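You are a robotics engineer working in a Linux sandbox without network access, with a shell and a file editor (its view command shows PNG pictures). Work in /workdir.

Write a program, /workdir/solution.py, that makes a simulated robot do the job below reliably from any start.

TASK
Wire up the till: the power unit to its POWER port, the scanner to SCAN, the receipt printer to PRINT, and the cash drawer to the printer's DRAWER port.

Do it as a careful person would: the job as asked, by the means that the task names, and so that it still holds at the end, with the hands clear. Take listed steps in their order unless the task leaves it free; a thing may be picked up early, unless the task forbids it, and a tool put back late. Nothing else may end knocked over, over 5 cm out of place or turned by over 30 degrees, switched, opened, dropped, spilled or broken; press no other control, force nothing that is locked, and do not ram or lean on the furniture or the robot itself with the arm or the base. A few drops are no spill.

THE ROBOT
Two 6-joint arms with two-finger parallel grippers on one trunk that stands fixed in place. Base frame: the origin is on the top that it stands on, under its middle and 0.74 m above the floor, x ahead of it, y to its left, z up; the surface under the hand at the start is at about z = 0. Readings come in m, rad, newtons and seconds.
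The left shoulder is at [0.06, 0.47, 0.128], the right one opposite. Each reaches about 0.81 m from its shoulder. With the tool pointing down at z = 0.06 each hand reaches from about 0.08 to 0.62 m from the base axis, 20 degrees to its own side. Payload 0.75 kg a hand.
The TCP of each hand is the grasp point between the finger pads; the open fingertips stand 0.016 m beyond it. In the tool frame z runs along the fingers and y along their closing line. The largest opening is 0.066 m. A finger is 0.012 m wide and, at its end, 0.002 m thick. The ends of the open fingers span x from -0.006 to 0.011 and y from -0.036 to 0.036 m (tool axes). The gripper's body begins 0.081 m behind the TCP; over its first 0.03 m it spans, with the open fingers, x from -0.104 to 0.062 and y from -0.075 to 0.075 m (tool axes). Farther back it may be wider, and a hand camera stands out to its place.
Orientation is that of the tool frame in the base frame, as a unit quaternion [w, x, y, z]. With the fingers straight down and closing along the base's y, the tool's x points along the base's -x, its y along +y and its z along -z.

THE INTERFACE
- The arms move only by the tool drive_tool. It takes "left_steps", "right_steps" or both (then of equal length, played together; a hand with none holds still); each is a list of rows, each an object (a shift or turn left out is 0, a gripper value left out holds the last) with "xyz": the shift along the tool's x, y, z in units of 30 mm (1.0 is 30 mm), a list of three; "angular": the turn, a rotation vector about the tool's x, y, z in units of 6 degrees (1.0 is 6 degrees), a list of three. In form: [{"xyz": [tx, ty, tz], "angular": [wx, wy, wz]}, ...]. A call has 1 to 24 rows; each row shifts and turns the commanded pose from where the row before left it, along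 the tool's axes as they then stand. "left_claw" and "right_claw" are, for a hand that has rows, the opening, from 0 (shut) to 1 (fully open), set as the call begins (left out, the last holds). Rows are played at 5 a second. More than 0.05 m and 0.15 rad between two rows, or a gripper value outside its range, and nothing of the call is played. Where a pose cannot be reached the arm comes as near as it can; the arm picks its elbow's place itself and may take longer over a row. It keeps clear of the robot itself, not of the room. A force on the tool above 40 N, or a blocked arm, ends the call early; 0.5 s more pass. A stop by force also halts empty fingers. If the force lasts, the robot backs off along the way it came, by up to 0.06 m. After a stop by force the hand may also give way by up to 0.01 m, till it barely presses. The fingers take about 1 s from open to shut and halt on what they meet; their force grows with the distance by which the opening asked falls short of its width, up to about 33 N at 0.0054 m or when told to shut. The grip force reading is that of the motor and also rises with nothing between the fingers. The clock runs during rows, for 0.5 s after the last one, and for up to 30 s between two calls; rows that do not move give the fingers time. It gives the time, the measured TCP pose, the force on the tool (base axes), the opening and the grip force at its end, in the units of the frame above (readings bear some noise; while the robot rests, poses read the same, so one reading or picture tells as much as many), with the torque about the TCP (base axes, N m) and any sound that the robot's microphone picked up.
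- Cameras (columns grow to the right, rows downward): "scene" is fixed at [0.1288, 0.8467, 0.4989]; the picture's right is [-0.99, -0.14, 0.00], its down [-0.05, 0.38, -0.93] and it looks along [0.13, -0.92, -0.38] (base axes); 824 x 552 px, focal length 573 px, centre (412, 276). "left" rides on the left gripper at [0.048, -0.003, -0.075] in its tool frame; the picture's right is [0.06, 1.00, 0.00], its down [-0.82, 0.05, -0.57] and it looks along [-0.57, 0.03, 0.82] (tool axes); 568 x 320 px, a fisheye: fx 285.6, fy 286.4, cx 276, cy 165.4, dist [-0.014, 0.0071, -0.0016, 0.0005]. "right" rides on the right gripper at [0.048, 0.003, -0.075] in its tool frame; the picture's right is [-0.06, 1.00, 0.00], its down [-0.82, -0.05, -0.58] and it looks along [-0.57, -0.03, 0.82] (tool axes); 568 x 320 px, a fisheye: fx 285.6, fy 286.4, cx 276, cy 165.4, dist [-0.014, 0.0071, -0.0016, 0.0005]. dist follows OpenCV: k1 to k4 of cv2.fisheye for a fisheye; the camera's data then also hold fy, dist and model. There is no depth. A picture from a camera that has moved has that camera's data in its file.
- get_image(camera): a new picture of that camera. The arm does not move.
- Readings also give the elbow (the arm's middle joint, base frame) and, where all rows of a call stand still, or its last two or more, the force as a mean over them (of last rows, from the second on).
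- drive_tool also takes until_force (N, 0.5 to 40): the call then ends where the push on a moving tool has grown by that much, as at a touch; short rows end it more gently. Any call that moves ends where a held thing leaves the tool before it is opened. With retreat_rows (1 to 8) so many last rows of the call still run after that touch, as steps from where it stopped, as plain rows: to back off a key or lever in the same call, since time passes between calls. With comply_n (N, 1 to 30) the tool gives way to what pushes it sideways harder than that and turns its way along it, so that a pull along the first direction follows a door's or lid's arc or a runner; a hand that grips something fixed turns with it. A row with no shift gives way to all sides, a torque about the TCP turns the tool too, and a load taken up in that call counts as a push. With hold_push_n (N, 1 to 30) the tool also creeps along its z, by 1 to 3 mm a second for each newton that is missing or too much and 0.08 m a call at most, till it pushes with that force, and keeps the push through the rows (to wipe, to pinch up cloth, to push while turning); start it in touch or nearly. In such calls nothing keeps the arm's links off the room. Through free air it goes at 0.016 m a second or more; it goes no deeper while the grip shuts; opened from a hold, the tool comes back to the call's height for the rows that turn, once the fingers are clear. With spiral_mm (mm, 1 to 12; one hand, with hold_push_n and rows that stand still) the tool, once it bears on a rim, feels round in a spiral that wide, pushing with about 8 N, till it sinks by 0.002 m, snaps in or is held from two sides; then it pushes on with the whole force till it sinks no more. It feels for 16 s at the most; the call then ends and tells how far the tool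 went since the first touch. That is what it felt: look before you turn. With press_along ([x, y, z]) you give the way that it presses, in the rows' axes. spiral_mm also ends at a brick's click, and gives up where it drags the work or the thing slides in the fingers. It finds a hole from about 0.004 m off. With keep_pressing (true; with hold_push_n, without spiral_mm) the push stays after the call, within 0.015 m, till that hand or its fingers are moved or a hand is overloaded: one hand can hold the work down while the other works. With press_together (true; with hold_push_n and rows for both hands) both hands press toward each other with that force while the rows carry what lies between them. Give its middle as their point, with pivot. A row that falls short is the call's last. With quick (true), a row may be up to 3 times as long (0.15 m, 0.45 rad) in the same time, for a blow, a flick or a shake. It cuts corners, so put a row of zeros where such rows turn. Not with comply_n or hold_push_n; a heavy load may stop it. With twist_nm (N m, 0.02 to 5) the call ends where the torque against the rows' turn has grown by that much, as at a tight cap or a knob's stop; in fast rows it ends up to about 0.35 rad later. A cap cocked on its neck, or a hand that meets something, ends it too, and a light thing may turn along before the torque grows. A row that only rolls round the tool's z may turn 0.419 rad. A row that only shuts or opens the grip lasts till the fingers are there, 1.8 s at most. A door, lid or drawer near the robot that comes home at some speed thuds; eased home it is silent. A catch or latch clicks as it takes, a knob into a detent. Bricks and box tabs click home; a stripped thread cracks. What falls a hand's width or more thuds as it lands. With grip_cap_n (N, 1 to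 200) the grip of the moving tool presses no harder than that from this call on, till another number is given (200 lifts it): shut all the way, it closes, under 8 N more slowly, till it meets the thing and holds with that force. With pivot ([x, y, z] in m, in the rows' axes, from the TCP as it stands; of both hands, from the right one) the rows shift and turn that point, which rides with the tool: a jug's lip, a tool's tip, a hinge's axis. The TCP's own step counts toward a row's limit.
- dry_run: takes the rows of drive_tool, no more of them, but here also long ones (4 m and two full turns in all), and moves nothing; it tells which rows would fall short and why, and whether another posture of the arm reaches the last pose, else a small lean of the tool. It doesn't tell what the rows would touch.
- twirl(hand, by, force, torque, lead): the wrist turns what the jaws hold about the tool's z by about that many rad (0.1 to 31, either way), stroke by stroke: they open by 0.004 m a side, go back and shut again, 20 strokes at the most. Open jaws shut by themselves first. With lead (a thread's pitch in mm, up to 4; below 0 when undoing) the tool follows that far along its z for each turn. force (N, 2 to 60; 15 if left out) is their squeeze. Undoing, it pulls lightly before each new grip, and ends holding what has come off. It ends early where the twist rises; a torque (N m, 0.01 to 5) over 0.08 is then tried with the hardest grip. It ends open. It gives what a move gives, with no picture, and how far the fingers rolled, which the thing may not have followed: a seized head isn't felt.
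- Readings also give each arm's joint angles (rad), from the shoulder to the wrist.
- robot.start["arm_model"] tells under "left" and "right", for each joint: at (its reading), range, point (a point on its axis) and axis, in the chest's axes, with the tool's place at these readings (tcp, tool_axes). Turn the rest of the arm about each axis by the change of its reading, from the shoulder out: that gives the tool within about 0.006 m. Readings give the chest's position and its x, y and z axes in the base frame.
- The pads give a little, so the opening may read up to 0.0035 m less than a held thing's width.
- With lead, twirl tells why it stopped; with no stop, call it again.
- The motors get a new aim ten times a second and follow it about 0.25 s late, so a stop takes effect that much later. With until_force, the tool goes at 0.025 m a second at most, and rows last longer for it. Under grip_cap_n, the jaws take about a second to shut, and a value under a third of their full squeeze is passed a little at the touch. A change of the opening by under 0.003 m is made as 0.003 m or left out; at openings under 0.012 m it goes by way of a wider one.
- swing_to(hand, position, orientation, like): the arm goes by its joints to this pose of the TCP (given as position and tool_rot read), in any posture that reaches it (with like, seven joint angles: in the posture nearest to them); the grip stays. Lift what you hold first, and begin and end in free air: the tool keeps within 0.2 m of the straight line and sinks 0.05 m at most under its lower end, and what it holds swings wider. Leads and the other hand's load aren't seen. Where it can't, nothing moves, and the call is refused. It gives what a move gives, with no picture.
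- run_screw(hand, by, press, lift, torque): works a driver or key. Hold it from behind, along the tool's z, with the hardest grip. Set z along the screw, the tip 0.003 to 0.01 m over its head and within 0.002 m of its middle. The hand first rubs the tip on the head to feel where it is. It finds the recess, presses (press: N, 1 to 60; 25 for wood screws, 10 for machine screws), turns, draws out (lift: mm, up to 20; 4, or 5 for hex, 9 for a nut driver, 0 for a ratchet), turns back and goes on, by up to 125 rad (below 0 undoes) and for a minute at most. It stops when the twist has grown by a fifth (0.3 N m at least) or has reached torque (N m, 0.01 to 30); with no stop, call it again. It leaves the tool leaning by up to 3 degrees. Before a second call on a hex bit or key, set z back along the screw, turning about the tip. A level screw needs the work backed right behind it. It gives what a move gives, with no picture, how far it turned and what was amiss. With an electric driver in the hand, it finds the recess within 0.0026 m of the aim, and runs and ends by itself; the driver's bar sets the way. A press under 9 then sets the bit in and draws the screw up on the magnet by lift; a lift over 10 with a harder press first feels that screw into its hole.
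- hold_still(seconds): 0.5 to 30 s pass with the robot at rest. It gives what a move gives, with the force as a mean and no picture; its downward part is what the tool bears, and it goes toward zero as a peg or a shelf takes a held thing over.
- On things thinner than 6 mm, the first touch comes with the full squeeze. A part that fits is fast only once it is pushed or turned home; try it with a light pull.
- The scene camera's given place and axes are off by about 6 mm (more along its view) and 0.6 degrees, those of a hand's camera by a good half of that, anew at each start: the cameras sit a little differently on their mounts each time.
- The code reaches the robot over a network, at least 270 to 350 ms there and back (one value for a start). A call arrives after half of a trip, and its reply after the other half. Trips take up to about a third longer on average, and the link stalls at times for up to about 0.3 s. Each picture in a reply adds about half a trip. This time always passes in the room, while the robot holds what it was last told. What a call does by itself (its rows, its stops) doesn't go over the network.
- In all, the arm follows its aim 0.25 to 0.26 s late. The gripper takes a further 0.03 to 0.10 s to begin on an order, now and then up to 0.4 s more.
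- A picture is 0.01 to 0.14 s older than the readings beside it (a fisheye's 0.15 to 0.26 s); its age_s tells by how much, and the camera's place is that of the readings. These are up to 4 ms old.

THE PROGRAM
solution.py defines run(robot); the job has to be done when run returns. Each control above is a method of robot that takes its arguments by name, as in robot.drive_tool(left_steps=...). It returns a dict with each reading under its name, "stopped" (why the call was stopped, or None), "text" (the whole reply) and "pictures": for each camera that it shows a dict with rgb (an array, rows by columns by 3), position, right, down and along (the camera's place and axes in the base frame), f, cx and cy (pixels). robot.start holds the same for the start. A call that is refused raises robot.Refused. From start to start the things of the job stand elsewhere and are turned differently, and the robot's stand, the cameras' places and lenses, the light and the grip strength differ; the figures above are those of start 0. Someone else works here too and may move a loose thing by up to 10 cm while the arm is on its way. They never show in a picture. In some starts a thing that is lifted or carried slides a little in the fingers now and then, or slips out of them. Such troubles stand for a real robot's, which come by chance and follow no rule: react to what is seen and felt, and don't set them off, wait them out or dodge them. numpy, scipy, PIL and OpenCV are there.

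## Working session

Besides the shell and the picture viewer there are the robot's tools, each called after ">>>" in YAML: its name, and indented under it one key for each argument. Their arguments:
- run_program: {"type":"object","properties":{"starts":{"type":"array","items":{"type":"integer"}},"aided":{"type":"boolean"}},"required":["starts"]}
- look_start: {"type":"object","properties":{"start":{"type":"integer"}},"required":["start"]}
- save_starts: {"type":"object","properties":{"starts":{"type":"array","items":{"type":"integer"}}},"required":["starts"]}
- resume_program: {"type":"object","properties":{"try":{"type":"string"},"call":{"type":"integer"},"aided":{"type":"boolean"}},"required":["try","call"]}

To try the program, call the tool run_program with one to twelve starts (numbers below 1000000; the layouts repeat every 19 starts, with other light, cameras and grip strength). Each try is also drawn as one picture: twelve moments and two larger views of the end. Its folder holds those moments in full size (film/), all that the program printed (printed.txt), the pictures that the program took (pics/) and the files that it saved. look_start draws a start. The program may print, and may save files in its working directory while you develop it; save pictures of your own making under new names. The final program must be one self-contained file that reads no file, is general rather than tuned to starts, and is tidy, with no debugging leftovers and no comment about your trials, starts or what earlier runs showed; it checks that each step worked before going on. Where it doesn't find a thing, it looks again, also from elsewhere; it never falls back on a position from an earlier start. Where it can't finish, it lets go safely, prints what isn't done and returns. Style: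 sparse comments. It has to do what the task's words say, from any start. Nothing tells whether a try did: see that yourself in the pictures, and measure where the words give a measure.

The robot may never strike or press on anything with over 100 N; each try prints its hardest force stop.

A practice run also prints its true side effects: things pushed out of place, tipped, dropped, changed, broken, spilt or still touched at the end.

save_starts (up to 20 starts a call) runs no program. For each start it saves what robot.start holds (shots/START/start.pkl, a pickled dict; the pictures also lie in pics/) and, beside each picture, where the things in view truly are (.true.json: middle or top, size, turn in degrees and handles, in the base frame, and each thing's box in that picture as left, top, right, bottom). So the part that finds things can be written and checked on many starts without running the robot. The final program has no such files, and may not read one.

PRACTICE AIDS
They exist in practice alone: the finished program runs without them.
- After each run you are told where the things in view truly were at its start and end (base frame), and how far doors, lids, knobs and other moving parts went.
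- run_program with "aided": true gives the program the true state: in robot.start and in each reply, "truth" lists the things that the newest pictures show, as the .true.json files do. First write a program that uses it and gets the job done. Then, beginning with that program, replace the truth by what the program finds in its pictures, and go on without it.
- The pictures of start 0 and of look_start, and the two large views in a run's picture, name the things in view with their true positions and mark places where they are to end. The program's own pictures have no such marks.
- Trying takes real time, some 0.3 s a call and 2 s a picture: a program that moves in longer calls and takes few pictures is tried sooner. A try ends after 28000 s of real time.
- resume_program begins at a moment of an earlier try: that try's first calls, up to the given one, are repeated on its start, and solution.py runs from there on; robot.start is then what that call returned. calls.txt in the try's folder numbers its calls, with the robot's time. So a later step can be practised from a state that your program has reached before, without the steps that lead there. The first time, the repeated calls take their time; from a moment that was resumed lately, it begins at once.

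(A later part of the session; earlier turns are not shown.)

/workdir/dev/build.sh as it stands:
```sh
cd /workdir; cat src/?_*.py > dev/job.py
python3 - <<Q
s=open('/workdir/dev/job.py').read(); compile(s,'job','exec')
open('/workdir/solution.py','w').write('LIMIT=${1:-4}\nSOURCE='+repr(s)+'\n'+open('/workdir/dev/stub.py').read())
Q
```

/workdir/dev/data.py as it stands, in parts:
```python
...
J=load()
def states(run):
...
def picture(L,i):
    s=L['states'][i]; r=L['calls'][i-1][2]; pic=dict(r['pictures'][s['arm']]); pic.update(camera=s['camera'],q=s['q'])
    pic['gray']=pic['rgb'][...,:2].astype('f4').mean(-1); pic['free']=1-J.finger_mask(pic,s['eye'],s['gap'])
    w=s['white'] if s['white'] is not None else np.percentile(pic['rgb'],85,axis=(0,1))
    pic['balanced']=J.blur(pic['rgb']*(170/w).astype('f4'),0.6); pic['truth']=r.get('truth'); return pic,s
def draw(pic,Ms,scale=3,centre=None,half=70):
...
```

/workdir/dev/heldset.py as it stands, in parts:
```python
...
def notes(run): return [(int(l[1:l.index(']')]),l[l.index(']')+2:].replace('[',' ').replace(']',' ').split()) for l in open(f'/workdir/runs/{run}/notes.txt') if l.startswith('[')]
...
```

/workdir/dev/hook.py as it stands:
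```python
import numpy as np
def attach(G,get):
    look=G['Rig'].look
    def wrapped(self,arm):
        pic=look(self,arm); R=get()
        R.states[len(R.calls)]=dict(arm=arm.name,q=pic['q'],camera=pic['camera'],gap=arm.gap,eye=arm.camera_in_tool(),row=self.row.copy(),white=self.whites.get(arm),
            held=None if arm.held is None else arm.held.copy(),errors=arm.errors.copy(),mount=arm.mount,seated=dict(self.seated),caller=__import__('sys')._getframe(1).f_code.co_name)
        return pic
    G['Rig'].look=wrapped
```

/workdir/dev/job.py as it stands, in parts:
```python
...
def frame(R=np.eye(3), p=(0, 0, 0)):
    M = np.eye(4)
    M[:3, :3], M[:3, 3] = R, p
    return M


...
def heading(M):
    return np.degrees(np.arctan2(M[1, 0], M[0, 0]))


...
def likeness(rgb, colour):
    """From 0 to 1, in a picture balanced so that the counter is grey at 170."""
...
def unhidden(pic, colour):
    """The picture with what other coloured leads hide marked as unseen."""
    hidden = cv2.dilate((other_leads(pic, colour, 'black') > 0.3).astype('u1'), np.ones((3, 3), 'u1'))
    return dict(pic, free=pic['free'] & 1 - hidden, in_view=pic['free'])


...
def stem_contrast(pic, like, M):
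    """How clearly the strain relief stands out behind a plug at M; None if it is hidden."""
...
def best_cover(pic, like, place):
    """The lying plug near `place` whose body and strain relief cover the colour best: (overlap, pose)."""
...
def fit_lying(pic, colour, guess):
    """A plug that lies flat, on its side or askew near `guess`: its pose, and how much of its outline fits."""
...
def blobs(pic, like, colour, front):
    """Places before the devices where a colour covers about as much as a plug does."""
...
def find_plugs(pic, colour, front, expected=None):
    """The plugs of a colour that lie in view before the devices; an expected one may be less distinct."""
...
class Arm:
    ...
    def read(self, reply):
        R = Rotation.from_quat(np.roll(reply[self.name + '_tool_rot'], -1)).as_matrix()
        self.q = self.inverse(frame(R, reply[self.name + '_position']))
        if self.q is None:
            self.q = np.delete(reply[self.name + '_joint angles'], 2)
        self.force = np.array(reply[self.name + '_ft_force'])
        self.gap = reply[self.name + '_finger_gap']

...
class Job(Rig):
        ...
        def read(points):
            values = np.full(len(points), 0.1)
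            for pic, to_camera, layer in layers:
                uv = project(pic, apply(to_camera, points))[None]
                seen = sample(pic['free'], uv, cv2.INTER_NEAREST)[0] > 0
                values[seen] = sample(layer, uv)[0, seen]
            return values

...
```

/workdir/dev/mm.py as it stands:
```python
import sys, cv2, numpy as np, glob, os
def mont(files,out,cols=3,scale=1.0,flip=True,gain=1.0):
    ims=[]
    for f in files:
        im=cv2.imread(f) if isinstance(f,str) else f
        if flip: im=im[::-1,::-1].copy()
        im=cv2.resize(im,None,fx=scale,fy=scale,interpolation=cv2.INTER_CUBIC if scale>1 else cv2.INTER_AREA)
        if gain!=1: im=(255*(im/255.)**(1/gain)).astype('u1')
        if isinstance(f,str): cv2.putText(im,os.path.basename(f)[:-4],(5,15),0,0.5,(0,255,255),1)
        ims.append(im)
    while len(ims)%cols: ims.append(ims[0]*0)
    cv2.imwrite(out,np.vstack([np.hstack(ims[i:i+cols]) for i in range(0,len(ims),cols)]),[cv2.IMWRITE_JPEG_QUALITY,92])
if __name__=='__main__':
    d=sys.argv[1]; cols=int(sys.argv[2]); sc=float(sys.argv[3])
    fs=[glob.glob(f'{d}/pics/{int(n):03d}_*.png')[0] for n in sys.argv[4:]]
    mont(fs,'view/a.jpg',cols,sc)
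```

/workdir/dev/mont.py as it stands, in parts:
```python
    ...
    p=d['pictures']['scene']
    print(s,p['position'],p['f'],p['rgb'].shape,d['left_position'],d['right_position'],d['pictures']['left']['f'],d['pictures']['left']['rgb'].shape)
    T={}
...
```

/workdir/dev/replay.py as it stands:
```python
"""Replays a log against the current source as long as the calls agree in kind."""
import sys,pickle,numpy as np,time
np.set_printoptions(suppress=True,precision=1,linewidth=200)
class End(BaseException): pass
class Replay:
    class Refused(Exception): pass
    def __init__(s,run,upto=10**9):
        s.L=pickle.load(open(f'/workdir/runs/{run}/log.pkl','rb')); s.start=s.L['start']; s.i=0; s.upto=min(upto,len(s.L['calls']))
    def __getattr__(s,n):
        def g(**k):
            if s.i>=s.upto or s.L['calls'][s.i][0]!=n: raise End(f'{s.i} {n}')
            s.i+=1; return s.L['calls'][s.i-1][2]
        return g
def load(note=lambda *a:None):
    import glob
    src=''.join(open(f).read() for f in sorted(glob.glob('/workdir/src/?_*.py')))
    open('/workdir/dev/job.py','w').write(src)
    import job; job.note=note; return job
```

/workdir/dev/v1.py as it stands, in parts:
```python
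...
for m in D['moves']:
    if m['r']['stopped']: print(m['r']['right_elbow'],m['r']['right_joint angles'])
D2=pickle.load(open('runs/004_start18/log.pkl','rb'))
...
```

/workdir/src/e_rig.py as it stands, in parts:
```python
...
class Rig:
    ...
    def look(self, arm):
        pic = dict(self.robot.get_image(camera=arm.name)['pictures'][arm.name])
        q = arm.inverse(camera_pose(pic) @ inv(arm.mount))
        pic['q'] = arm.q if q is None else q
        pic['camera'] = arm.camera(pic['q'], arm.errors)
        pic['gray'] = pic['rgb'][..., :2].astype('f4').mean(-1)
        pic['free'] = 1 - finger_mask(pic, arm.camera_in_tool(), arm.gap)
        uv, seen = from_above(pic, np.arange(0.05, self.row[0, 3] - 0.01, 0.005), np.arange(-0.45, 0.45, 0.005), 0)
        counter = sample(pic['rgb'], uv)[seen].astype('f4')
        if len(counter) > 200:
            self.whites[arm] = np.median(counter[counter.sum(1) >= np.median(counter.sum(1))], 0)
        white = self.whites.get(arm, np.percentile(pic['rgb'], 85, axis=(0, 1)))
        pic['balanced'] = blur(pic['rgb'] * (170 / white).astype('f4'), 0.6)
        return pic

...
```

View /workdir/view/a.jpg

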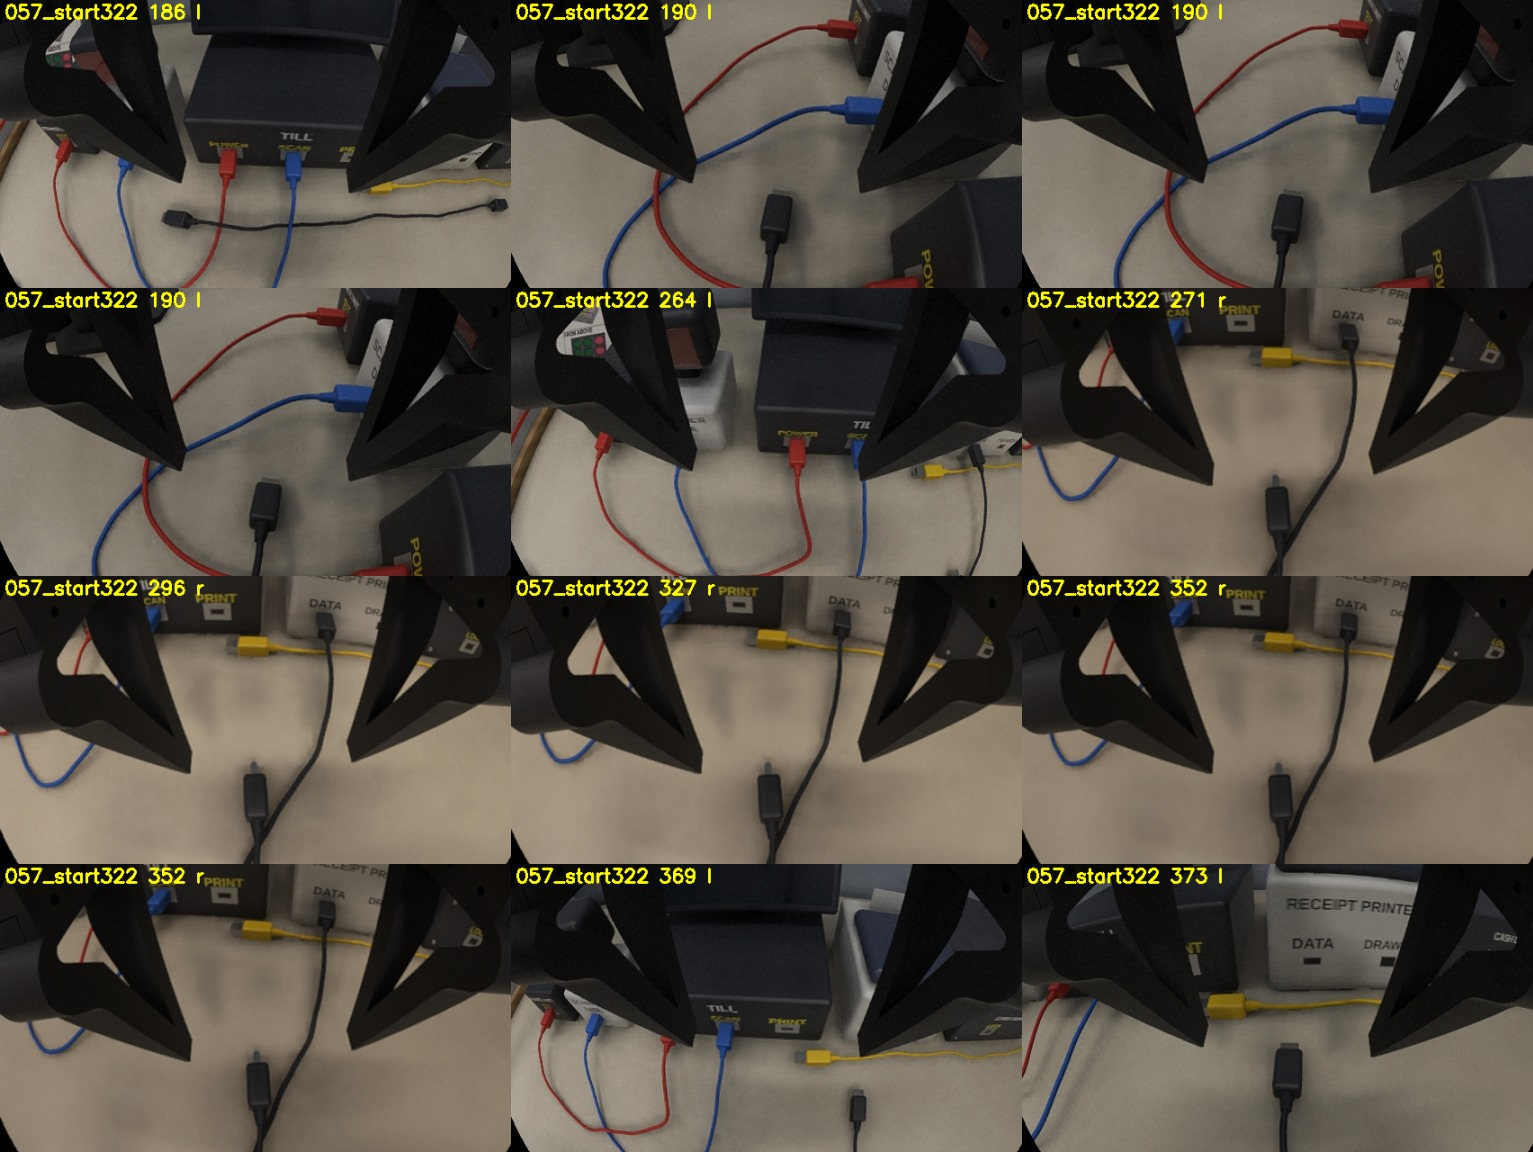

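```bash
cd /workdir/dev; cat pulls.py; ls -d ../runs/0[3-5]*/notes.txt | awk -F/ '{print substr($3,1,3)}' | uniq -c | tr '\n' ' '; echo; grep -l SIDE ../runs/*/notes.txt | awk -F/ '{print $3}' | tr '\n' ' '
```

```text
import glob,re,numpy as np
num=lambda s:[float(x) for x in re.findall(r'-?\d+\.?\d*(?:e-?\d+)?',s)]
for f in sorted(glob.glob('../runs/0[234]*_start*/notes.txt')):
    run=f.split('/')[2]
    if 36<int(run[:3])<47: continue
    L=open(f).read().split('\n'); g=None; p=None; sn=None; side=set()
    for i,l in enumerate(L):
        w=l.split(' ')
        if len(w)<2: continue
        if w[1]=='grasp': g=(w[2],w[3],num(' '.join(w[5:]).replace('inf','99'))); sn=None
        if w[1]=='snag': sn=num(' '.join(w[2:]))[0]
        if w[1]=='pinch': p=num(' '.join(w[2:]))
        if w[1]=='hold' and g:
            v=num(' '.join(w[2:]))
            if len(v)>2 and .013<v[2]<.0145 and g[0] not in side: side.add(g[0]); print(run,w[0],'  FIRST SIDE',g[:2])
        if w[1] in('pull','aside') and g and g[0] not in side:
            s=num(' '.join(w[2:])); nxt=None; ng=None
            for m in L[i+1:]:
                u=m.split(' ')
                if len(u)>2 and u[1]=='grasp' and ng is None: ng=(u[3],num(' '.join(u[5:]).replace('inf','99'))[:5])
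                if len(u)>2 and u[1]=='hold': nxt=num(' '.join(u[2:])); break
            h=np.radians(g[2][3]); d=np.array(s[:2])-g[2][:2]; back=-(d[0]*np.cos(h)+d[1]*np.sin(h)); lat=-d[0]*np.sin(h)+d[1]*np.cos(h)
            print(run,'L%d'%(int(run[9:])%19),w[0],w[1],g[0],g[1],'cost',g[2][4],'snag',sn,'len',p and p[1],'back %d lat %d turn %d'%(back,lat,s[3]-g[2][3]),'->',ng and (ng[0],ng[1][4]),nxt and nxt[2:3])
      1 030      12 031      12 032      12 033      12 035       1 037       1 038       1 039       1 040       1 041       1 042       1 043       1 044       1 045       1 046      12 047       1 048       1 049       1 050       1 051       1 052       1 053       1 054       1 055       1 056       8 057 
039_start189 040_start189 041_start189 042_start189 043_start189 044_start189 045_start189 056_start208 057_start227 057_start322 
```

```bash
cd /workdir/dev; sed -i 's/0\[234\]\*_start/0[2345]*_start/; s/if 36<int(run\[:3\])<47: continue/if 36<int(run[:3])<47 or 47<int(run[:3])<57: continue/' pulls.py; sed -i "s/        if w\[1\]=='hold' and g:/        if w[1]=='SIDE' and g[0] not in side: side.add(g[0]); print(run,w[0],'  FIRST SIDE',g[:2])\n        if w[1]=='hold' and g:/" pulls.py; python3 pulls.py | awk '{ $1=substr($1,1,3) "." substr($1,10); print }' | cut -c1-150 | tail -n 130 | grep -v "yellow.*snag None\|yellow.*snag 0.0 " 
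```

```text
032.111 L16 [96] pull red POWER cost 9.815 snag None len 0.08 back 86 lat -25 turn 16 -> ('POWER', 1.71) [0.0159]
032.121 L7 [76] pull red POWER cost 19.09 snag None len 0.04 back 50 lat 0 turn 0 -> ('POWER', 3.222) [0.0156]
032.155 L3 [369] pull blue SCANNER cost 99.0 snag None len 0.04 back 144 lat -38 turn 15 -> ('SCANNER', 99.0) [0.0158]
032.155 L3 [516] pull blue SCANNER cost 99.0 snag None len 0.12 back 123 lat -39 turn 17 -> ('SCANNER', 4.063) [0.0158]
032.155 L3 [981] pull black PRINTER cost 14.38 snag None len 0.04 back 49 lat 1 turn -1 -> ('PRINTER', 5.176) [0.0163]
033.123 L9 [231] pull black PRINT cost 13.71 snag 0.03 len 0.04 back 125 lat 33 turn -15 -> ('PRINT', 1.279) [0.0139]
033.123 [260] FIRST SIDE ('black', 'PRINT')
033.123 L9 [408] pull yellow DRAWER cost 6.698 snag 0.03 len 0.04 back 50 lat 0 turn 0 -> ('LOCK', 1.056) [0.0158]
033.126 L12 [81] pull red POWER cost 15.14 snag 0.0 len 0.05 back 90 lat 0 turn 0 -> ('POWER', 0.0) [0.0156]
033.128 L14 [74] pull red POWER cost 5.986 snag 0.0 len 0.04 back 112 lat -64 turn 30 -> ('POWER', 4.832) [0.0158]
033.128 L14 [242] pull blue SCANNER cost 99.0 snag 0.0 len 0.06 back 49 lat -2 turn 2 -> ('SCANNER', 0.0) [0.0158]
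033.128 L14 [391] pull black PRINTER cost 5.834 snag 0.0 len 0.05 back 43 lat 24 turn -29 -> ('PRINTER', 0.02371) [0.0158]
033.129 L15 [318] pull yellow DRAWER cost 6.219 snag 0.03 len 0.05 back 60 lat 34 turn -30 -> ('DRAWER', 4.101) [0.0158]
033.174 L3 [49] pull red OUT cost 6.309 snag 0.0 len 0.08 back 125 lat 33 turn -15 -> ('OUT', 1.75) [0.0158]
033.174 L3 [339] pull black PRINTER cost 6.063 snag 0.0 len 0.06 back 50 lat 0 turn 0 -> ('PRINTER', 4.155) [0.0158]
033.174 L3 [439] pull yellow DRAWER cost 1.923 snag 0.03 len 0.08 back 110 lat -2 turn 1 -> ('DRAWER', 0.9155) [0.0158]
033.193 L3 [51] pull red OUT cost 6.252 snag 0.0 len 0.08 back 125 lat 33 turn -15 -> ('OUT', 1.036) [0.0157]
033.193 L3 [293] pull blue SCANNER cost 99.0 snag 0.0 len 0.05 back 60 lat -34 turn 30 -> ('SCANNER', 0.0) [0.0157]
033.193 L3 [414] pull black PRINTER cost 7.772 snag 0.0 len 0.04 back 49 lat 1 turn -1 -> ('PRINTER', 2.892) [0.0157]
033.193 L3 [526] pull yellow DRAWER cost 1.581 snag 0.03 len 0.06 back 50 lat 0 turn 0 -> ('DRAWER', 0.8963) [0.0159]
033.212 L3 [49] pull red OUT cost 6.262 snag 0.0 len 0.05 back 125 lat 33 turn -15 -> ('OUT', 0.2346) [0.0159]
033.212 L3 [171] pull red OUT cost 8.541 snag 0.0 len 0.05 back 72 lat -82 turn 48 -> ('OUT', 0.02558) [0.0159]
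033.212 L3 [325] pull red OUT cost 8.257 snag 0.0 len 0.04 back 43 lat -24 turn 30 -> ('OUT', 0.07857) [0.0159]
033.212 L3 [537] pull black PRINTER cost 7.658 snag 0.0 len 0.04 back 49 lat 1 turn -1 -> ('PRINTER', 2.052) [0.0159]
033.212 L3 [633] pull yellow DRAWER cost 0.6779 snag 0.03 len 0.06 back 49 lat 0 turn 0 -> ('DRAWER', 0.5817) [0.0159]
033.231 L3 [49] pull red OUT cost 6.158 snag 0.0 len 0.09 back 126 lat 31 turn -13 -> ('OUT', 0.09732) [0.0158]
033.231 L3 [202] pull blue SCANNER cost 6.434 snag 0.0 len 0.04 back 43 lat 24 turn -30 -> ('SCANNER', 1.033) [0.0161]
033.231 L3 [383] pull black PRINTER cost 7.847 snag 0.0 len 0.04 back 50 lat 1 turn -1 -> ('PRINTER', 4.188) [0.0158]
033.231 L3 [484] pull yellow DRAWER cost 2.088 snag 0.03 len 0.05 back 49 lat -1 turn 1 -> ('DRAWER', 0.1448) [0.0158]
035.144 L11 [92] pull red POWER cost 7.461 snag 0.0 len 0.04 back 45 lat -77 turn 60 -> ('POWER', 3.1) [0.0161]
035.144 L11 [362] pull yellow DRAWER cost 0.9039 snag 0.07 len 0.08 back 89 lat -5 turn 3 -> ('DRAWER', 0.09599) [0.0159]
035.146 L13 [95] pull red POWER cost 6.094 snag 0.0 len 0.07 back 67 lat -111 turn 58 -> ('POWER', 0.004675) [0.0139]
035.146 [130] FIRST SIDE ('red', 'POWER')
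035.148 L15 [188] pull black PRINT cost 0.7612 snag 0.11 len 0.13 back 78 lat 103 turn -53 -> ('PRINT', 1.141) [0.0159]
035.148 L15 [201] pull black PRINT cost 1.141 snag 0.12 len 0.15 back 93 lat 104 turn -48 -> ('PRINT', 0.8964) [0.0159]
035.151 L18 [88] pull red POWER cost 8.228 snag 0.0 len 0.13 back 93 lat -58 turn 31 -> ('POWER', 0.009117) [0.0158]
035.151 L18 [264] pull black PRINT cost 99.0 snag 0.04 len 0.07 back 67 lat 43 turn -32 -> ('PRINT', 0.7233) [0.0158]
035.153 L1 [199] pull black PRINT cost 2.836 snag 0.07 len 0.08 back 73 lat 51 turn -34 -> ('PRINT', 2.619) [0.0158]
035.153 L1 [244] pull black PRINT cost 2.619 snag 0.06 len 0.07 back 72 lat 34 turn -25 -> ('PRINT', 0.6667) [0.0158]
035.153 L1 [392] pull yellow DRAWER cost 0.9504 snag 0.1 len 0.11 back 96 lat -71 turn 36 -> ('DRAWER', 0.0) [0.0158]
035.154 L2 [298] pull yellow DRAWER cost 3.263 snag 0.03 len 0.05 back 43 lat 25 turn -30 -> ('DRAWER', 0.08428) [0.0159]
035.159 L7 [74] pull red POWER cost 18.16 snag 0.0 len 0.04 back 50 lat 1 turn -1 -> ('POWER', 0.001308) [0.0158]
035.159 L7 [315] pull yellow DRAWER cost 0.0953 snag 0.14 len 0.15 back 178 lat 21 turn -6 -> ('DRAWER', 0.961) [0.0158]
035.161 L9 [112] pull red POWER cost 5.704 snag 0.0 len 0.04 back 109 lat 2 turn -1 -> ('POWER', 1.381) [0.0156]
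035.161 L9 [254] pull black PRINT cost 3.13 snag 0.03 len 0.04 back 69 lat 0 turn 0 -> ('PRINT', 2.051) [0.0156]
035.161 L9 [274] pull black PRINT cost 2.051 snag 0.03 len 0.04 back 48 lat -12 turn 14 -> ('PRINT', 0.368) [0.0156]
035.161 L9 [348] pull black PRINTER cost 6.286 snag 0.0 len 0.05 back 95 lat -54 turn 30 -> ('PRINTER', 0.01027) [0.0156]
035.165 L13 [96] pull red OUT cost 99.0 snag 0.0 len 0.07 back 109 lat 0 turn 0 -> ('OUT', 0.0) [0.0158]
035.167 L15 [190] pull black PRINT cost 0.6431 snag 0.11 len 0.15 back 84 lat 98 turn -49 -> ('PRINT', 0.3628) [0.016]
035.167 L15 [297] pull yellow DRAWER cost 0.0 snag 0.03 len 0.04 back 69 lat 0 turn 0 -> ('LOCK', 0.01508) [0.0158]
035.167 L15 [352] pull yellow DRAWER cost 3.061 snag 0.03 len 0.04 back 49 lat 0 turn 0 -> ('DRAWER', 0.142) [0.0158]
035.167 L15 [373] pull yellow DRAWER cost 0.142 snag 0.11 len 0.12 back 129 lat -14 turn 6 -> ('DRAWER', 0.114) [0.0158]
035.170 L18 [189] pull black PRINT cost 0.6 snag 0.15 len 0.16 back 160 lat -57 turn 19 -> ('PRINT', 4.001) [0.0159]
035.170 L18 [210] pull black PRINT cost 4.001 snag 0.03 len 0.04 back 50 lat 0 turn 0 -> ('PRINT', 0.06628) [0.0159]
035.180 L9 [129] pull blue SCANNER cost 5.649 snag 0.0 len 0.08 back 52 lat 46 turn -41 -> ('SCANNER', 99.0) [0.0157]
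035.180 L9 [148] pull blue SCANNER cost 99.0 snag 0.0 len 0.1 back 23 lat 44 turn -62 -> ('SCANNER', 99.0) [0.0157]
035.180 L9 [170] pull blue SCANNER cost 99.0 snag 0.0 len 0.04 back 49 lat 0 turn 0 -> ('SCANNER', 4.698) [0.0157]
035.180 L9 [268] pull black PRINT cost 14.57 snag 0.03 len 0.04 back 70 lat 0 turn 0 -> ('PRINT', 0.0) [0.0157]
035.180 L9 [369] pull black PRINTER cost 6.095 snag 0.0 len 0.04 back 95 lat -55 turn 29 -> ('PRINTER', 0.009266) [0.0157]
035.180 L9 [452] pull yellow DRAWER cost 0.0006176 snag 0.03 len 0.04 back 69 lat 0 turn 0 -> ('LOCK', 1.061) [0.0159]
035.180 L9 [516] pull yellow DRAWER cost 0.7586 snag 0.14 len 0.16 back 54 lat 150 turn -69 -> ('DRAWER', 6.357) [0.0157]
035.180 L9 [535] pull yellow DRAWER cost 6.357 snag 0.03 len 0.04 back 49 lat 0 turn 0 -> ('DRAWER', 0.9181) [0.0157]
047.145 L12 [81] pull red POWER cost 16.66 snag 0.0 len 0.04 back 90 lat 0 turn 0 -> ('POWER', 0.0) [0.0158]
047.145 L12 [333] pull yellow DRAWER cost 6.429 snag 0.03 len 0.05 back 69 lat -1 turn 1 -> ('DRAWER', 0.5299) [0.0158]
047.145 L12 [351] pull yellow DRAWER cost 0.5299 snag 0.12 len 0.13 back 98 lat -99 turn 45 -> ('DRAWER', 0.0364) [0.0158]
047.147 L14 [265] pull black PRINTER cost 6.271 snag 0.0 len 0.04 back 43 lat 25 turn -30 -> ('PRINTER', 0.026) [0.0159]
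047.149 L16 [99] pull red POWER cost 7.804 snag 0.0 len 0.08 back 86 lat -26 turn 16 -> ('POWER', 1.762) [0.0158]
047.150 L17 [258] pull yellow DRAWER cost 0.0 snag 0.08 len 0.09 back 117 lat 23 turn -11 -> ('DRAWER', 0.8528) [0.0157]
047.163 L11 [89] pull red POWER cost 7.754 snag 0.0 len 0.04 back 48 lat -12 turn 15 -> ('POWER', 0.05628) [0.0159]
047.163 L11 [266] pull black PRINT cost 1.0 snag 0.15 len 0.16 back 186 lat 33 turn -10 -> ('PRINT', 0.0536) [0.0159]
047.163 L11 [287] pull black PRINT cost 0.0536 snag 0.05 len 0.06 back 69 lat 0 turn 0 -> ('PRINT', 0.04898) [0.0159]
047.163 L11 [381] pull yellow DRAWER cost 6.509 snag 0.03 len 0.05 back 106 lat -28 turn 15 -> ('DRAWER', 0.2901) [0.0159]
047.171 L0 [320] pull yellow DRAWER cost 0.7215 snag 0.1 len 0.11 back 97 lat -70 turn 35 -> ('DRAWER', 0.03653) [0.0159]
047.175 L4 [90] pull red POWER cost 8.975 snag 0.0 len 0.04 back 106 lat -106 turn 45 -> ('POWER', 0.01856) [0.0158]
047.175 L4 [358] pull yellow DRAWER cost 6.817 snag 0.03 len 0.04 back 110 lat 0 turn 0 -> ('DRAWER', 0.9591) [0.0158]
047.177 L6 [375] pull yellow DRAWER cost 0.6797 snag 0.03 len 0.04 back 70 lat 0 turn 0 -> ('DRAWER', 0.2935) [0.0158]
047.208 L18 [134] pull blue SCANNER cost 7.696 snag 0.0 len 0.1 back 62 lat 30 turn -26 -> ('SCANNER', 0.02652) [0.0139]
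047.208 [159] FIRST SIDE ('blue', 'SCANNER')
047.208 [399] FIRST SIDE ('black', 'PRINTER')
047.208 L18 [690] pull yellow DRAWER cost 99.0 snag 0.03 len 0.14 back 84 lat 69 turn -39 -> ('DRAWER', 0.5279) [0.0158]
047.288 L3 [51] pull red OUT cost 6.188 snag 0.0 len 0.07 back 125 lat 33 turn -15 -> ('OUT', 0.3942) [0.0158]
047.288 L3 [295] pull black PRINTER cost 6.764 snag 0.0 len 0.04 back 49 lat 1 turn -1 -> ('PRINTER', 2.375) [0.0158]
047.288 L3 [394] pull yellow DRAWER cost 1.307 snag 0.03 len 0.05 back 129 lat 0 turn 0 -> ('DRAWER', 2.013) [0.0158]
057.227 L18 [185] pull black PRINT cost 0.6138 snag 0.14 len 0.15 back 159 lat -2 turn 0 -> ('PRINT', 0.0) [0.016]
057.227 [213] FIRST SIDE ('black', 'PRINT')
057.227 L18 [398] pull yellow DRAWER cost 0.8831 snag 0.09 len 0.1 back 91 lat -61 turn 34 -> ('DRAWER', 0.5585) [0.016]
057.246 L18 [90] pull red POWER cost 8.072 snag 0.0 len 0.13 back 124 lat -38 turn 17 -> ('POWER', 0.007135) [0.0159]
057.246 L18 [224] pull black PRINT cost 99.0 snag 0.04 len 0.09 back 66 lat 44 turn -33 -> ('PRINT', 0.8853) [0.0159]
057.246 L18 [372] pull yellow DRAWER cost 0.9588 snag 0.1 len 0.11 back 96 lat -71 turn 36 -> ('DRAWER', 0.7184) [0.0159]
057.265 L18 [95] pull red POWER cost 8.633 snag 0.0 len 0.14 back 124 lat -39 turn 17 -> ('POWER', 0.007294) [0.0158]
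057.265 L18 [230] pull black PRINT cost 99.0 snag 0.03 len 0.05 back 60 lat 34 turn -29 -> ('PRINT', 2.761) [0.0158]
057.284 L18 [74] pull red POWER cost 61.35 snag 0.0 len 0.13 back 124 lat -36 turn 16 -> ('POWER', 0.001481) [0.0158]
057.284 L18 [204] pull black PRINT cost 99.0 snag 0.04 len 0.08 back 66 lat 44 turn -33 -> ('PRINT', 1.141) [0.0158]
057.303 L18 [87] pull red POWER cost 7.91 snag 0.0 len 0.13 back 124 lat -37 turn 16 -> ('POWER', 0.007052) [0.016]
057.303 L18 [216] pull black PRINT cost 99.0 snag 0.04 len 0.08 back 66 lat 44 turn -33 -> ('PRINT', 0.1363) [0.0157]
057.322 L18 [194] pull black PRINT cost 1.395 snag 0.14 len 0.15 back 146 lat 104 turn -35 -> ('PRINTER', 0.0) [0.0158]
057.322 [279] FIRST SIDE ('black', 'PRINT')
057.341 L18 [88] pull red POWER cost 7.802 snag 0.0 len 0.13 back 125 lat -33 turn 15 -> ('POWER', 0.007287) [0.0158]
057.341 L18 [217] pull black PRINT cost 99.0 snag 0.04 len 0.06 back 68 lat 42 turn -31 -> ('PRINT', 0.463) [0.0158]
057.341 L18 [391] pull yellow DRAWER cost 0.8567 snag 0.11 len 0.12 back 100 lat -82 turn 39 -> ('DRAWER', 0.1265) [0.0158]
057.360 L18 [89] pull red POWER cost 8.011 snag 0.0 len 0.13 back 125 lat -35 turn 15 -> ('POWER', 0.006956) [0.016]
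```

```bash
cd /workdir/dev; cat > w5.py <<'Q'
from data import *
np.set_printoptions(suppress=True,precision=3,linewidth=200)
L=states('057_start322')
last=None
for i,(n,k,r) in enumerate(L['calls'],1):
    if 606<i and n!='get_image' and 'right_steps' in k and i<760:
        print(i,n,len(k['right_steps']),np.array(r.get('right_position',[0])),np.array(r.get('right_joint angles',[0])),r['text'][:110].replace('\n',' ') if n=='dry_run' else '')
for i in (557,572,574,576,584,586):
    pic,s=picture(L,i); exp=J.frame(J.rot(2,np.radians(46)),(0.194,-0.011,0.0075))
    like=J.likeness(pic['balanced'],'black').astype('f4'); p=J.unhidden(pic,'black')
    o,g=J.best_cover(p,like,np.r_[exp[:2,3],J.LYING]); M,sh=J.fit_lying(p,'black',g)
    print(i,round(o,2),M[:3,3],round(J.heading(M)),sh,J.stem_contrast(p,like,M),J.stem_contrast(p,like,M@J.frame(J.rot(2,np.pi))),[round(J.heading(P)) for P in J.find_plugs(pic,'black',0.38,exp)])
Q
python3 w5.py
```

```text
607 drive_tool 13 [ 0.291 -0.45   0.219] [ 0.08  -0.387  0.     1.99   0.007  1.587  0.103] 
613 dry_run 24 [0] [0] right hand would fall short: row 23, 24 (row 23: the arm would meet the robot's body; short by 0.034 m and 0.0
614 dry_run 24 [0] [0] right hand would fall short: row 21 (row 21: the arm would meet the robot's body; short by 0.013 m and 0.035 r
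615 dry_run 24 [0] [0] right hand would fall short: row 23, 24 (row 23: the arm would meet the robot's body; short by 0.032 m and 0.0
616 dry_run 24 [0] [0] every row is in reach
617 drive_tool 24 [ 0.083 -0.069  0.117] [ 1.758 -0.049  0.     2.211 -0.953  0.634  1.258] 
618 drive_tool 8 [-0.085 -0.079  0.087] [ 2.11   0.026  0.     2.255 -1.145  0.433  1.497] 
620 dry_run 8 [0] [0] every row is in reach
621 drive_tool 8 [-0.05  -0.046  0.064] [ 2.152  0.351  0.     1.887 -0.963  1.03   1.915] 
623 dry_run 2 [0] [0] every row is in reach
624 drive_tool 2 [-0.051 -0.049  0.058] [ 2.147  0.314  0.     1.963 -1.018  0.93   1.894] 
626 dry_run 2 [0] [0] every row is in reach
627 drive_tool 2 [-0.043 -0.052  0.059] [ 2.114  0.25   0.     2.063 -1.094  0.799  1.855] 
557 0.59 [ 0.19  -0.014  0.008] 49 0.43208955223880596 0.51500285 0.09183928 [49]
572 0.64 [ 0.194 -0.021  0.008] 22 0.13827292110874204 -0.052412 -0.09589378 []
574 0.64 [ 0.193 -0.02   0.007] 24 0.18 -0.08726578 -0.009750329 []
576 0.61 [ 0.193 -0.017  0.008] 45 0.16326530612244897 0.43622553 -0.020740386 []
584 0.63 [ 0.192 -0.019  0.01 ] 23 0.06591836734693879 -0.15523688 -0.06564503 []
586 0.65 [ 0.194 -0.019  0.008] 24 0.18 0.012102887 0.020144835 []
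```

```bash
cd /workdir/dev; cat > w6.py <<'Q'
from data import *
from mm import mont
np.set_printoptions(suppress=True,precision=3,linewidth=200)
L=states('057_start322'); ims=[]
for i in (557,572,574,576):
    pic,s=picture(L,i); exp=J.frame(J.rot(2,np.radians(46)),(0.194,-0.011,0.0075))
    like=J.likeness(pic['balanced'],'black').astype('f4'); p=J.unhidden(pic,'black')
    o,g=J.best_cover(p,like,np.r_[exp[:2,3],J.LYING]); M,sh=J.fit_lying(p,'black',g)
    ims.append(draw(pic,[(g,(0,0,255)),(M,(0,255,0)),(exp,(255,0,0))],3,exp[:3,3],60))
    print(list(J.blobs(pic,like,'black',0.38)),J.fit_lying(p,'black',exp)[1],s['white'])
    pic['balanced']=np.dstack([like*255]*3); ims.append(draw(pic,[],3,exp[:3,3],60))
mont(ims,'/workdir/view/a.jpg',4,1,flip=False)
Q
python3 w6.py
```

```text
[array([ 0.188, -0.022,  0.007]), array([ 0.2  , -0.006,  0.007]), array([0.379, 0.073, 0.007]), array([ 0.38 , -0.162,  0.007]), array([ 0.192, -0.016,  0.007]), array([0.376, 0.138, 0.007]), array([ 0.378, -0.161,  0.007])] 0.7305970149253731 [157. 141. 120.]
[array([ 0.184, -0.026,  0.007]), array([ 0.198, -0.02 ,  0.007]), array([0.378, 0.073, 0.007]), array([ 0.379, -0.161,  0.007]), array([0.38 , 0.015, 0.007]), array([0.379, 0.142, 0.007]), array([ 0.195, -0.015,  0.007]), array([0.376, 0.136, 0.007]), array([ 0.378, -0.162,  0.007])] 0.6410447761194029 [149. 134. 113.]
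[array([ 0.184, -0.027,  0.007]), array([ 0.029, -0.04 ,  0.007]), array([ 0.039, -0.033,  0.007]), array([ 0.193, -0.016,  0.007]), array([0.379, 0.007, 0.007]), array([ 0.149, -0.051,  0.007]), array([ 0.153, -0.048,  0.007]), array([ 0.194, -0.016,  0.007]), array([0.373, 0.003, 0.007]), array([0.378, 0.268, 0.007])] 0.7571428571428571 [172. 155. 134.]
[array([ 0.198, -0.012,  0.007]), array([0.378, 0.005, 0.007]), array([0.378, 0.074, 0.007]), array([ 0.195, -0.015,  0.007]), array([0.379, 0.128, 0.007])] 0.4529411764705882 [164. 148. 125.]
```

View /workdir/view/a.jpg

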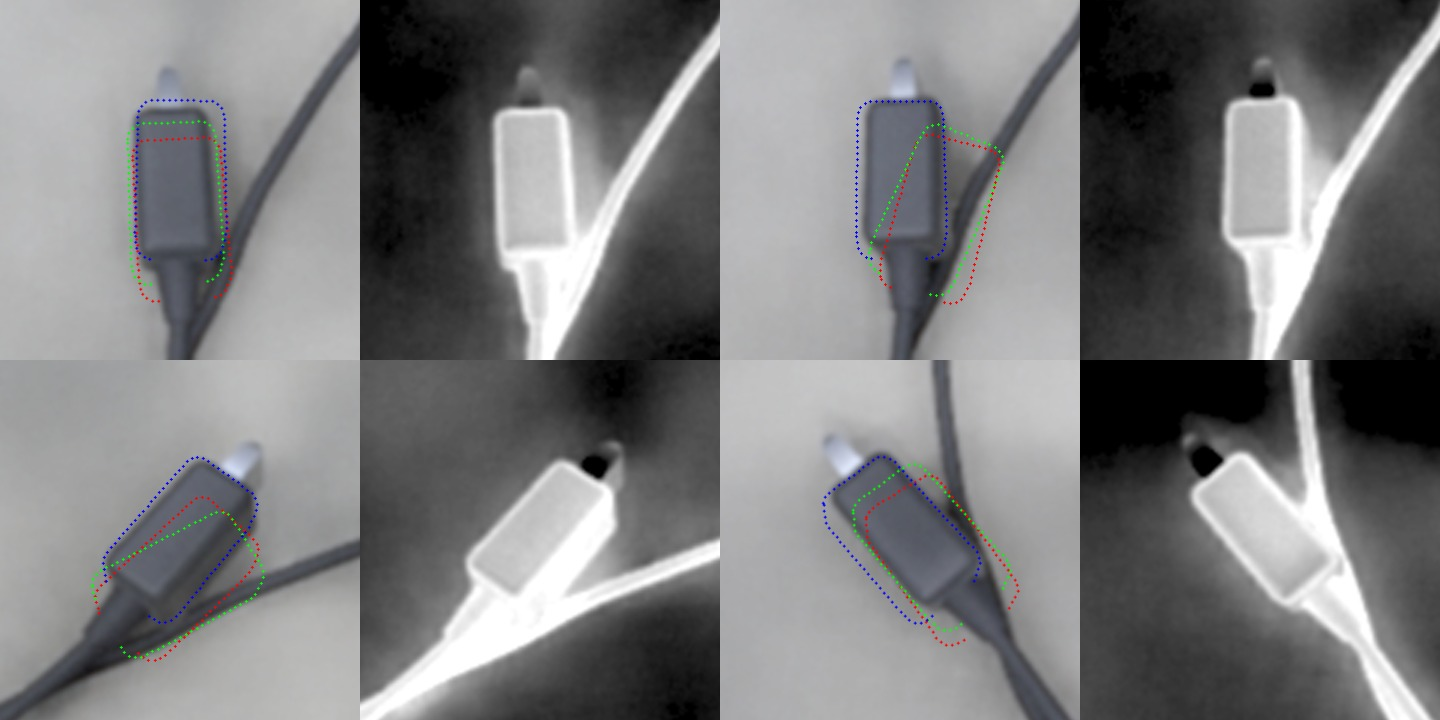

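```bash
cd /workdir/dev; python3 - <<'Q'
import glob,re,collections
out=[]
for f in sorted(glob.glob('../runs/0[345]*_start*/notes.txt')):
    L=open(f).read().split('\n')
    for i,l in enumerate(L):
        w=l.split(' ')
        if len(w)>1 and w[1]=='pinch': ln=w[3]
        if len(w)>1 and w[1]=='pull':
            P=[m for m in L[i+1:i+9] if ' pulling ' in m][:4]
            if len(P)<3: continue
            g=float(P[0].split()[2]); F=[ [float(x) for x in re.findall(r'-?\d+\.?\d*',m[m.rindex('['):])] for m in P]
            out.append((g,ln,max((a*a+b*b)**.5 for a,b,c in F),f.split('/')[2],w[0]))
print(sorted(collections.Counter(round(o[0]*1000,1) for o in out).items()))
for o in out:
    if o[0]>0.0024 or o[2]>11: print(o)
Q
```

```text
Traceback (most recent call last):
  File "<stdin>", line 11, in <module>
ValueError: could not convert string to float: 'False'
```

```bash
cd /workdir/dev; python3 - <<'Q'
import glob,re,collections
out=[]
for f in sorted(glob.glob('../runs/0[345]*_start*/notes.txt')):
    L=open(f).read().split('\n')
    for i,l in enumerate(L):
        w=l.split(' ')
        if len(w)>1 and w[1]=='pinch': ln=w[3]
        if len(w)>1 and w[1]=='pull':
            P=[m for m in L[i+1:i+9] if ' pulling 0' in m and m.endswith(']')][:4]
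            if len(P)<3: continue
            g=float(P[0].split()[2]); F=[ [float(x) for x in re.findall(r'-?\d+\.?\d*',m[m.rindex('['):])] for m in P]
            out.append((g,ln,round(max((a*a+b*b)**.5 for a,b,c in F)),f.split('/')[2],w[0]))
print(sorted(collections.Counter(round(o[0]*1000,1) for o in out).items()))
for o in out:
    if o[0]>0.0024 or o[2]>11: print(o)
Q
```

```text
[(0.0, 3), (0.4, 1), (0.8, 2), (1.2, 3), (1.3, 1), (1.4, 1), (1.5, 2), (1.6, 2), (1.7, 13), (1.8, 14), (1.9, 16), (2.0, 21), (2.1, 11), (2.2, 9), (2.3, 9), (2.4, 4), (2.5, 5), (2.6, 8), (2.7, 12), (2.8, 6), (2.9, 12), (3.0, 4), (3.1, 4), (3.2, 1), (3.7, 1), (4.0, 1), (4.1, 1)]
(0.003, '0.08', 4, '031_start107', '[343]')
(0.0025, '0.12', 4, '031_start136', '[334]')
(0.003, '0.09', 6, '031_start94', '[360]')
(0.0027, '0.08', 6, '031_start95', '[300]')
(0.0028, '0.08', 7, '031_start96', '[308]')
(0.0026, '0.09', 1, '031_start97', '[316]')
(0.0028, '0.09', 6, '032_start114', '[315]')
(0.0026, '0.08', 8, '032_start125', '[303]')
(0.0029, '0.12', 4, '032_start155', '[516]')
(0.0023, '0.04', 17, '033_start123', '[231]')
(0.0027, '0.04', 4, '033_start126', '[346]')
(0.0027, '0.08', 6, '033_start126', '[400]')
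(0.0031, '0.04', 6, '033_start128', '[74]')
(0.004, '0.05', 8, '033_start129', '[318]')
(0.0025, '0.08', 4, '033_start174', '[49]')
(0.0029, '0.08', 7, '033_start174', '[439]')
(0.0029, '0.08', 5, '033_start193', '[51]')
(0.0027, '0.05', 5, '033_start212', '[49]')
(0.0028, '0.09', 5, '033_start231', '[49]')
(0.0025, '0.08', 7, '035_start144', '[362]')
(0.0027, '0.15', 6, '035_start148', '[201]')
(0.0028, '0.1', 6, '035_start151', '[418]')
(0.0025, '0.08', 8, '035_start153', '[199]')
(0.0029, '0.08', 6, '035_start153', '[374]')
(0.0027, '0.15', 6, '035_start167', '[190]')
(0.0029, '0.12', 4, '035_start167', '[373]')
(0.0018, '0.04', 23, '035_start170', '[312]')
(0.0029, '0.1', 6, '035_start180', '[148]')
(0.0026, '0.16', 33, '035_start180', '[516]')
(0.0029, '0.13', 5, '047_start145', '[351]')
(0.0026, '0.08', 6, '047_start149', '[99]')
(0.0028, '0.09', 5, '047_start150', '[258]')
(0.0029, '0.16', 8, '047_start163', '[266]')
(0.003, '0.08', 5, '047_start171', '[302]')
(0.0027, '0.1', 6, '047_start208', '[134]')
(0.0021, '0.11', 12, '047_start208', '[595]')
(0.0029, '0.14', 5, '047_start208', '[690]')
(0.0027, '0.06', 6, '047_start208', '[765]')
(0.0029, '0.07', 5, '047_start288', '[51]')
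(0.0027, '0.04', 26, '054_start208', '[165]')
(0.0021, '0.08', 26, '056_start208', '[106]')
(0.0021, '0.16', 14, '056_start208', '[465]')
(0.0029, '0.16', 4, '056_start208', '[668]')
(0.0027, '0.1', 5, '057_start227', '[398]')
(0.003, '0.09', 11, '057_start246', '[224]')
(0.0027, '0.11', 3, '057_start246', '[372]')
(0.0026, '0.08', 9, '057_start284', '[204]')
(0.0026, '0.05', 5, '057_start284', '[369]')
(0.0026, '0.08', 10, '057_start303', '[216]')
(0.0026, '0.05', 6, '057_start303', '[373]')
(0.0031, '0.04', 19, '057_start322', '[298]')
(0.0037, '0.06', 11, '057_start322', '[355]')
(0.0031, '0.04', 17, '057_start322', '[740]')
(0.0041, '0.06', 21, '057_start322', '[774]')
(0.0029, '0.04', 17, '057_start322', '[847]')
(0.0031, '0.07', 14, '057_start322', '[890]')
(0.0032, '0.04', 21, '057_start322', '[981]')
(0.0025, '0.05', 6, '057_start341', '[372]')
(0.0028, '0.12', 5, '057_start341', '[391]')
(0.0027, '0.06', 6, '057_start360', '[474]')
```

```bash
cd /workdir/dev; cp -r ../src ../src_before_handover; cat ../src/a_geom.py | sed -n 1,82p; cat stubx.py xb.sh
```

```text
"""Wires up the till with two arms, guided by the hand cameras. Lengths in m unless marked."""
import functools
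import itertools

import cv2
import numpy as np
from numpy.linalg import inv, norm
from scipy.spatial.transform import Rotation

# ---------------------------------------------------------------- geometry


def rot(axis, angle):
    c, s = np.cos(angle), np.sin(angle)
    i, j = (axis + 1) % 3, (axis + 2) % 3
    R = np.eye(3)
    R[i, i], R[i, j], R[j, i], R[j, j] = c, -s, s, c
    return R


def frame(R=np.eye(3), p=(0, 0, 0)):
    M = np.eye(4)
    M[:3, :3], M[:3, 3] = R, p
    return M


def shift(x=0.0, y=0.0, z=0.0):
    return frame(p=(x, y, z))


def apply(M, points):
    return np.asarray(points, float) @ M[:3, :3].T + M[:3, 3]


def from_vector(v):
    return frame(cv2.Rodrigues(np.array(v[3:6], float))[0], v[:3])


def to_vector(M):
    return np.r_[M[:3, 3], Rotation.from_matrix(M[:3, :3]).as_rotvec()]


def tool_pose(x, y, z, yaw=0.0, tilt=0.0, lean=0.0):
    """Fingers down, then tilted towards the heading `yaw` and leant about it (degrees)."""
    R = rot(2, np.radians(yaw)) @ rot(0, np.radians(lean)) @ rot(1, -np.radians(tilt))
    return frame(R @ np.diag([-1.0, 1, -1]), (x, y, z))


def heading(M):
    return np.degrees(np.arctan2(M[1, 0], M[0, 0]))


def jacobian(f, v, step=1e-6):
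    r = f(v)
    return r, np.stack([(f(v + step * e) - r) / step for e in np.eye(len(v))], -1)


# ---------------------------------------------------------------- pictures


def camera_pose(pic):
    u, _, v = np.linalg.svd(np.array([pic['right'], pic['down'], pic['along']]).T)
    return frame(u @ v, pic['position'])


def project(pic, X):
    r = np.hypot(X[..., 0], X[..., 1]) + 1e-12
    t = np.arctan2(r, X[..., 2])
    k, t2 = pic['dist'], t * t
    s = t * (1 + t2 * (k[0] + t2 * (k[1] + t2 * (k[2] + t2 * k[3])))) / r
    return np.stack([pic['cx'] + pic['f'] * s * X[..., 0], pic['cy'] + pic['fy'] * s * X[..., 1]], -1)


def sample(image, uv, how=cv2.INTER_LINEAR):
    uv = uv.astype('f4')
    return cv2.remap(image, uv[..., 0], uv[..., 1], how)


def blur(image, sigma):
    return cv2.GaussianBlur(image, (0, 0), sigma)


# experiment variant for runs without a log
def run(robot):
    global R
    import pickle,os
    from scipy.spatial.transform import Rotation
    R=Log(robot); N[0]=0; G=_G
    start=dict(R.hold_still(seconds=0.5))
    start['pictures']={n:R.get_image(camera=n)['pictures'][n] for n in ('left','right')}
    class S: pass
    s=S(); s.start=start; job=G['Job'](s); job.robot=R
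    for a in job.arms:
        M=G['shift'](z=0.01)@a.forward(a.q)
        rep=R.swing_to(hand=a.name,position=list(M[:3,3]),orientation=list(np.roll(Rotation.from_matrix(M[:3,:3]).as_quat(),1)),like=list(start[a.name+'_joint angles']))
        a.aim=a.inverse(M); a.read(rep)
    job.seated.update(SEATED)
    cache=f'/workdir/dev/cal_{KEY}.pkl'
    try:
        if os.path.exists(cache):
            job.row,d=pickle.load(open(cache,'rb'))
            for a in job.arms: a.errors,a.eye,job.whites[a]=d[a.name]
        else:
            for a in (job.right,job.left): job.calibrate(a)
            pickle.dump((job.row,{a.name:(a.errors,a.eye,job.whites[a]) for a in job.arms}),open(cache,'wb'))
        note('calib',job.row[:3,3]*1000)
        experiment(job,G)
    except Abort: print('aborted')
    finally: R.save(); open('notes.txt','w').write('\n'.join(R.notes)+'\n')
# xb.sh KEY "seated dict" experiment-file [limit]
cd /workdir; sh dev/build.sh ${4:-8}; (echo "KEY='$1'; SEATED=$2"; cat dev/$3 dev/stubx.py) >> solution.py
```

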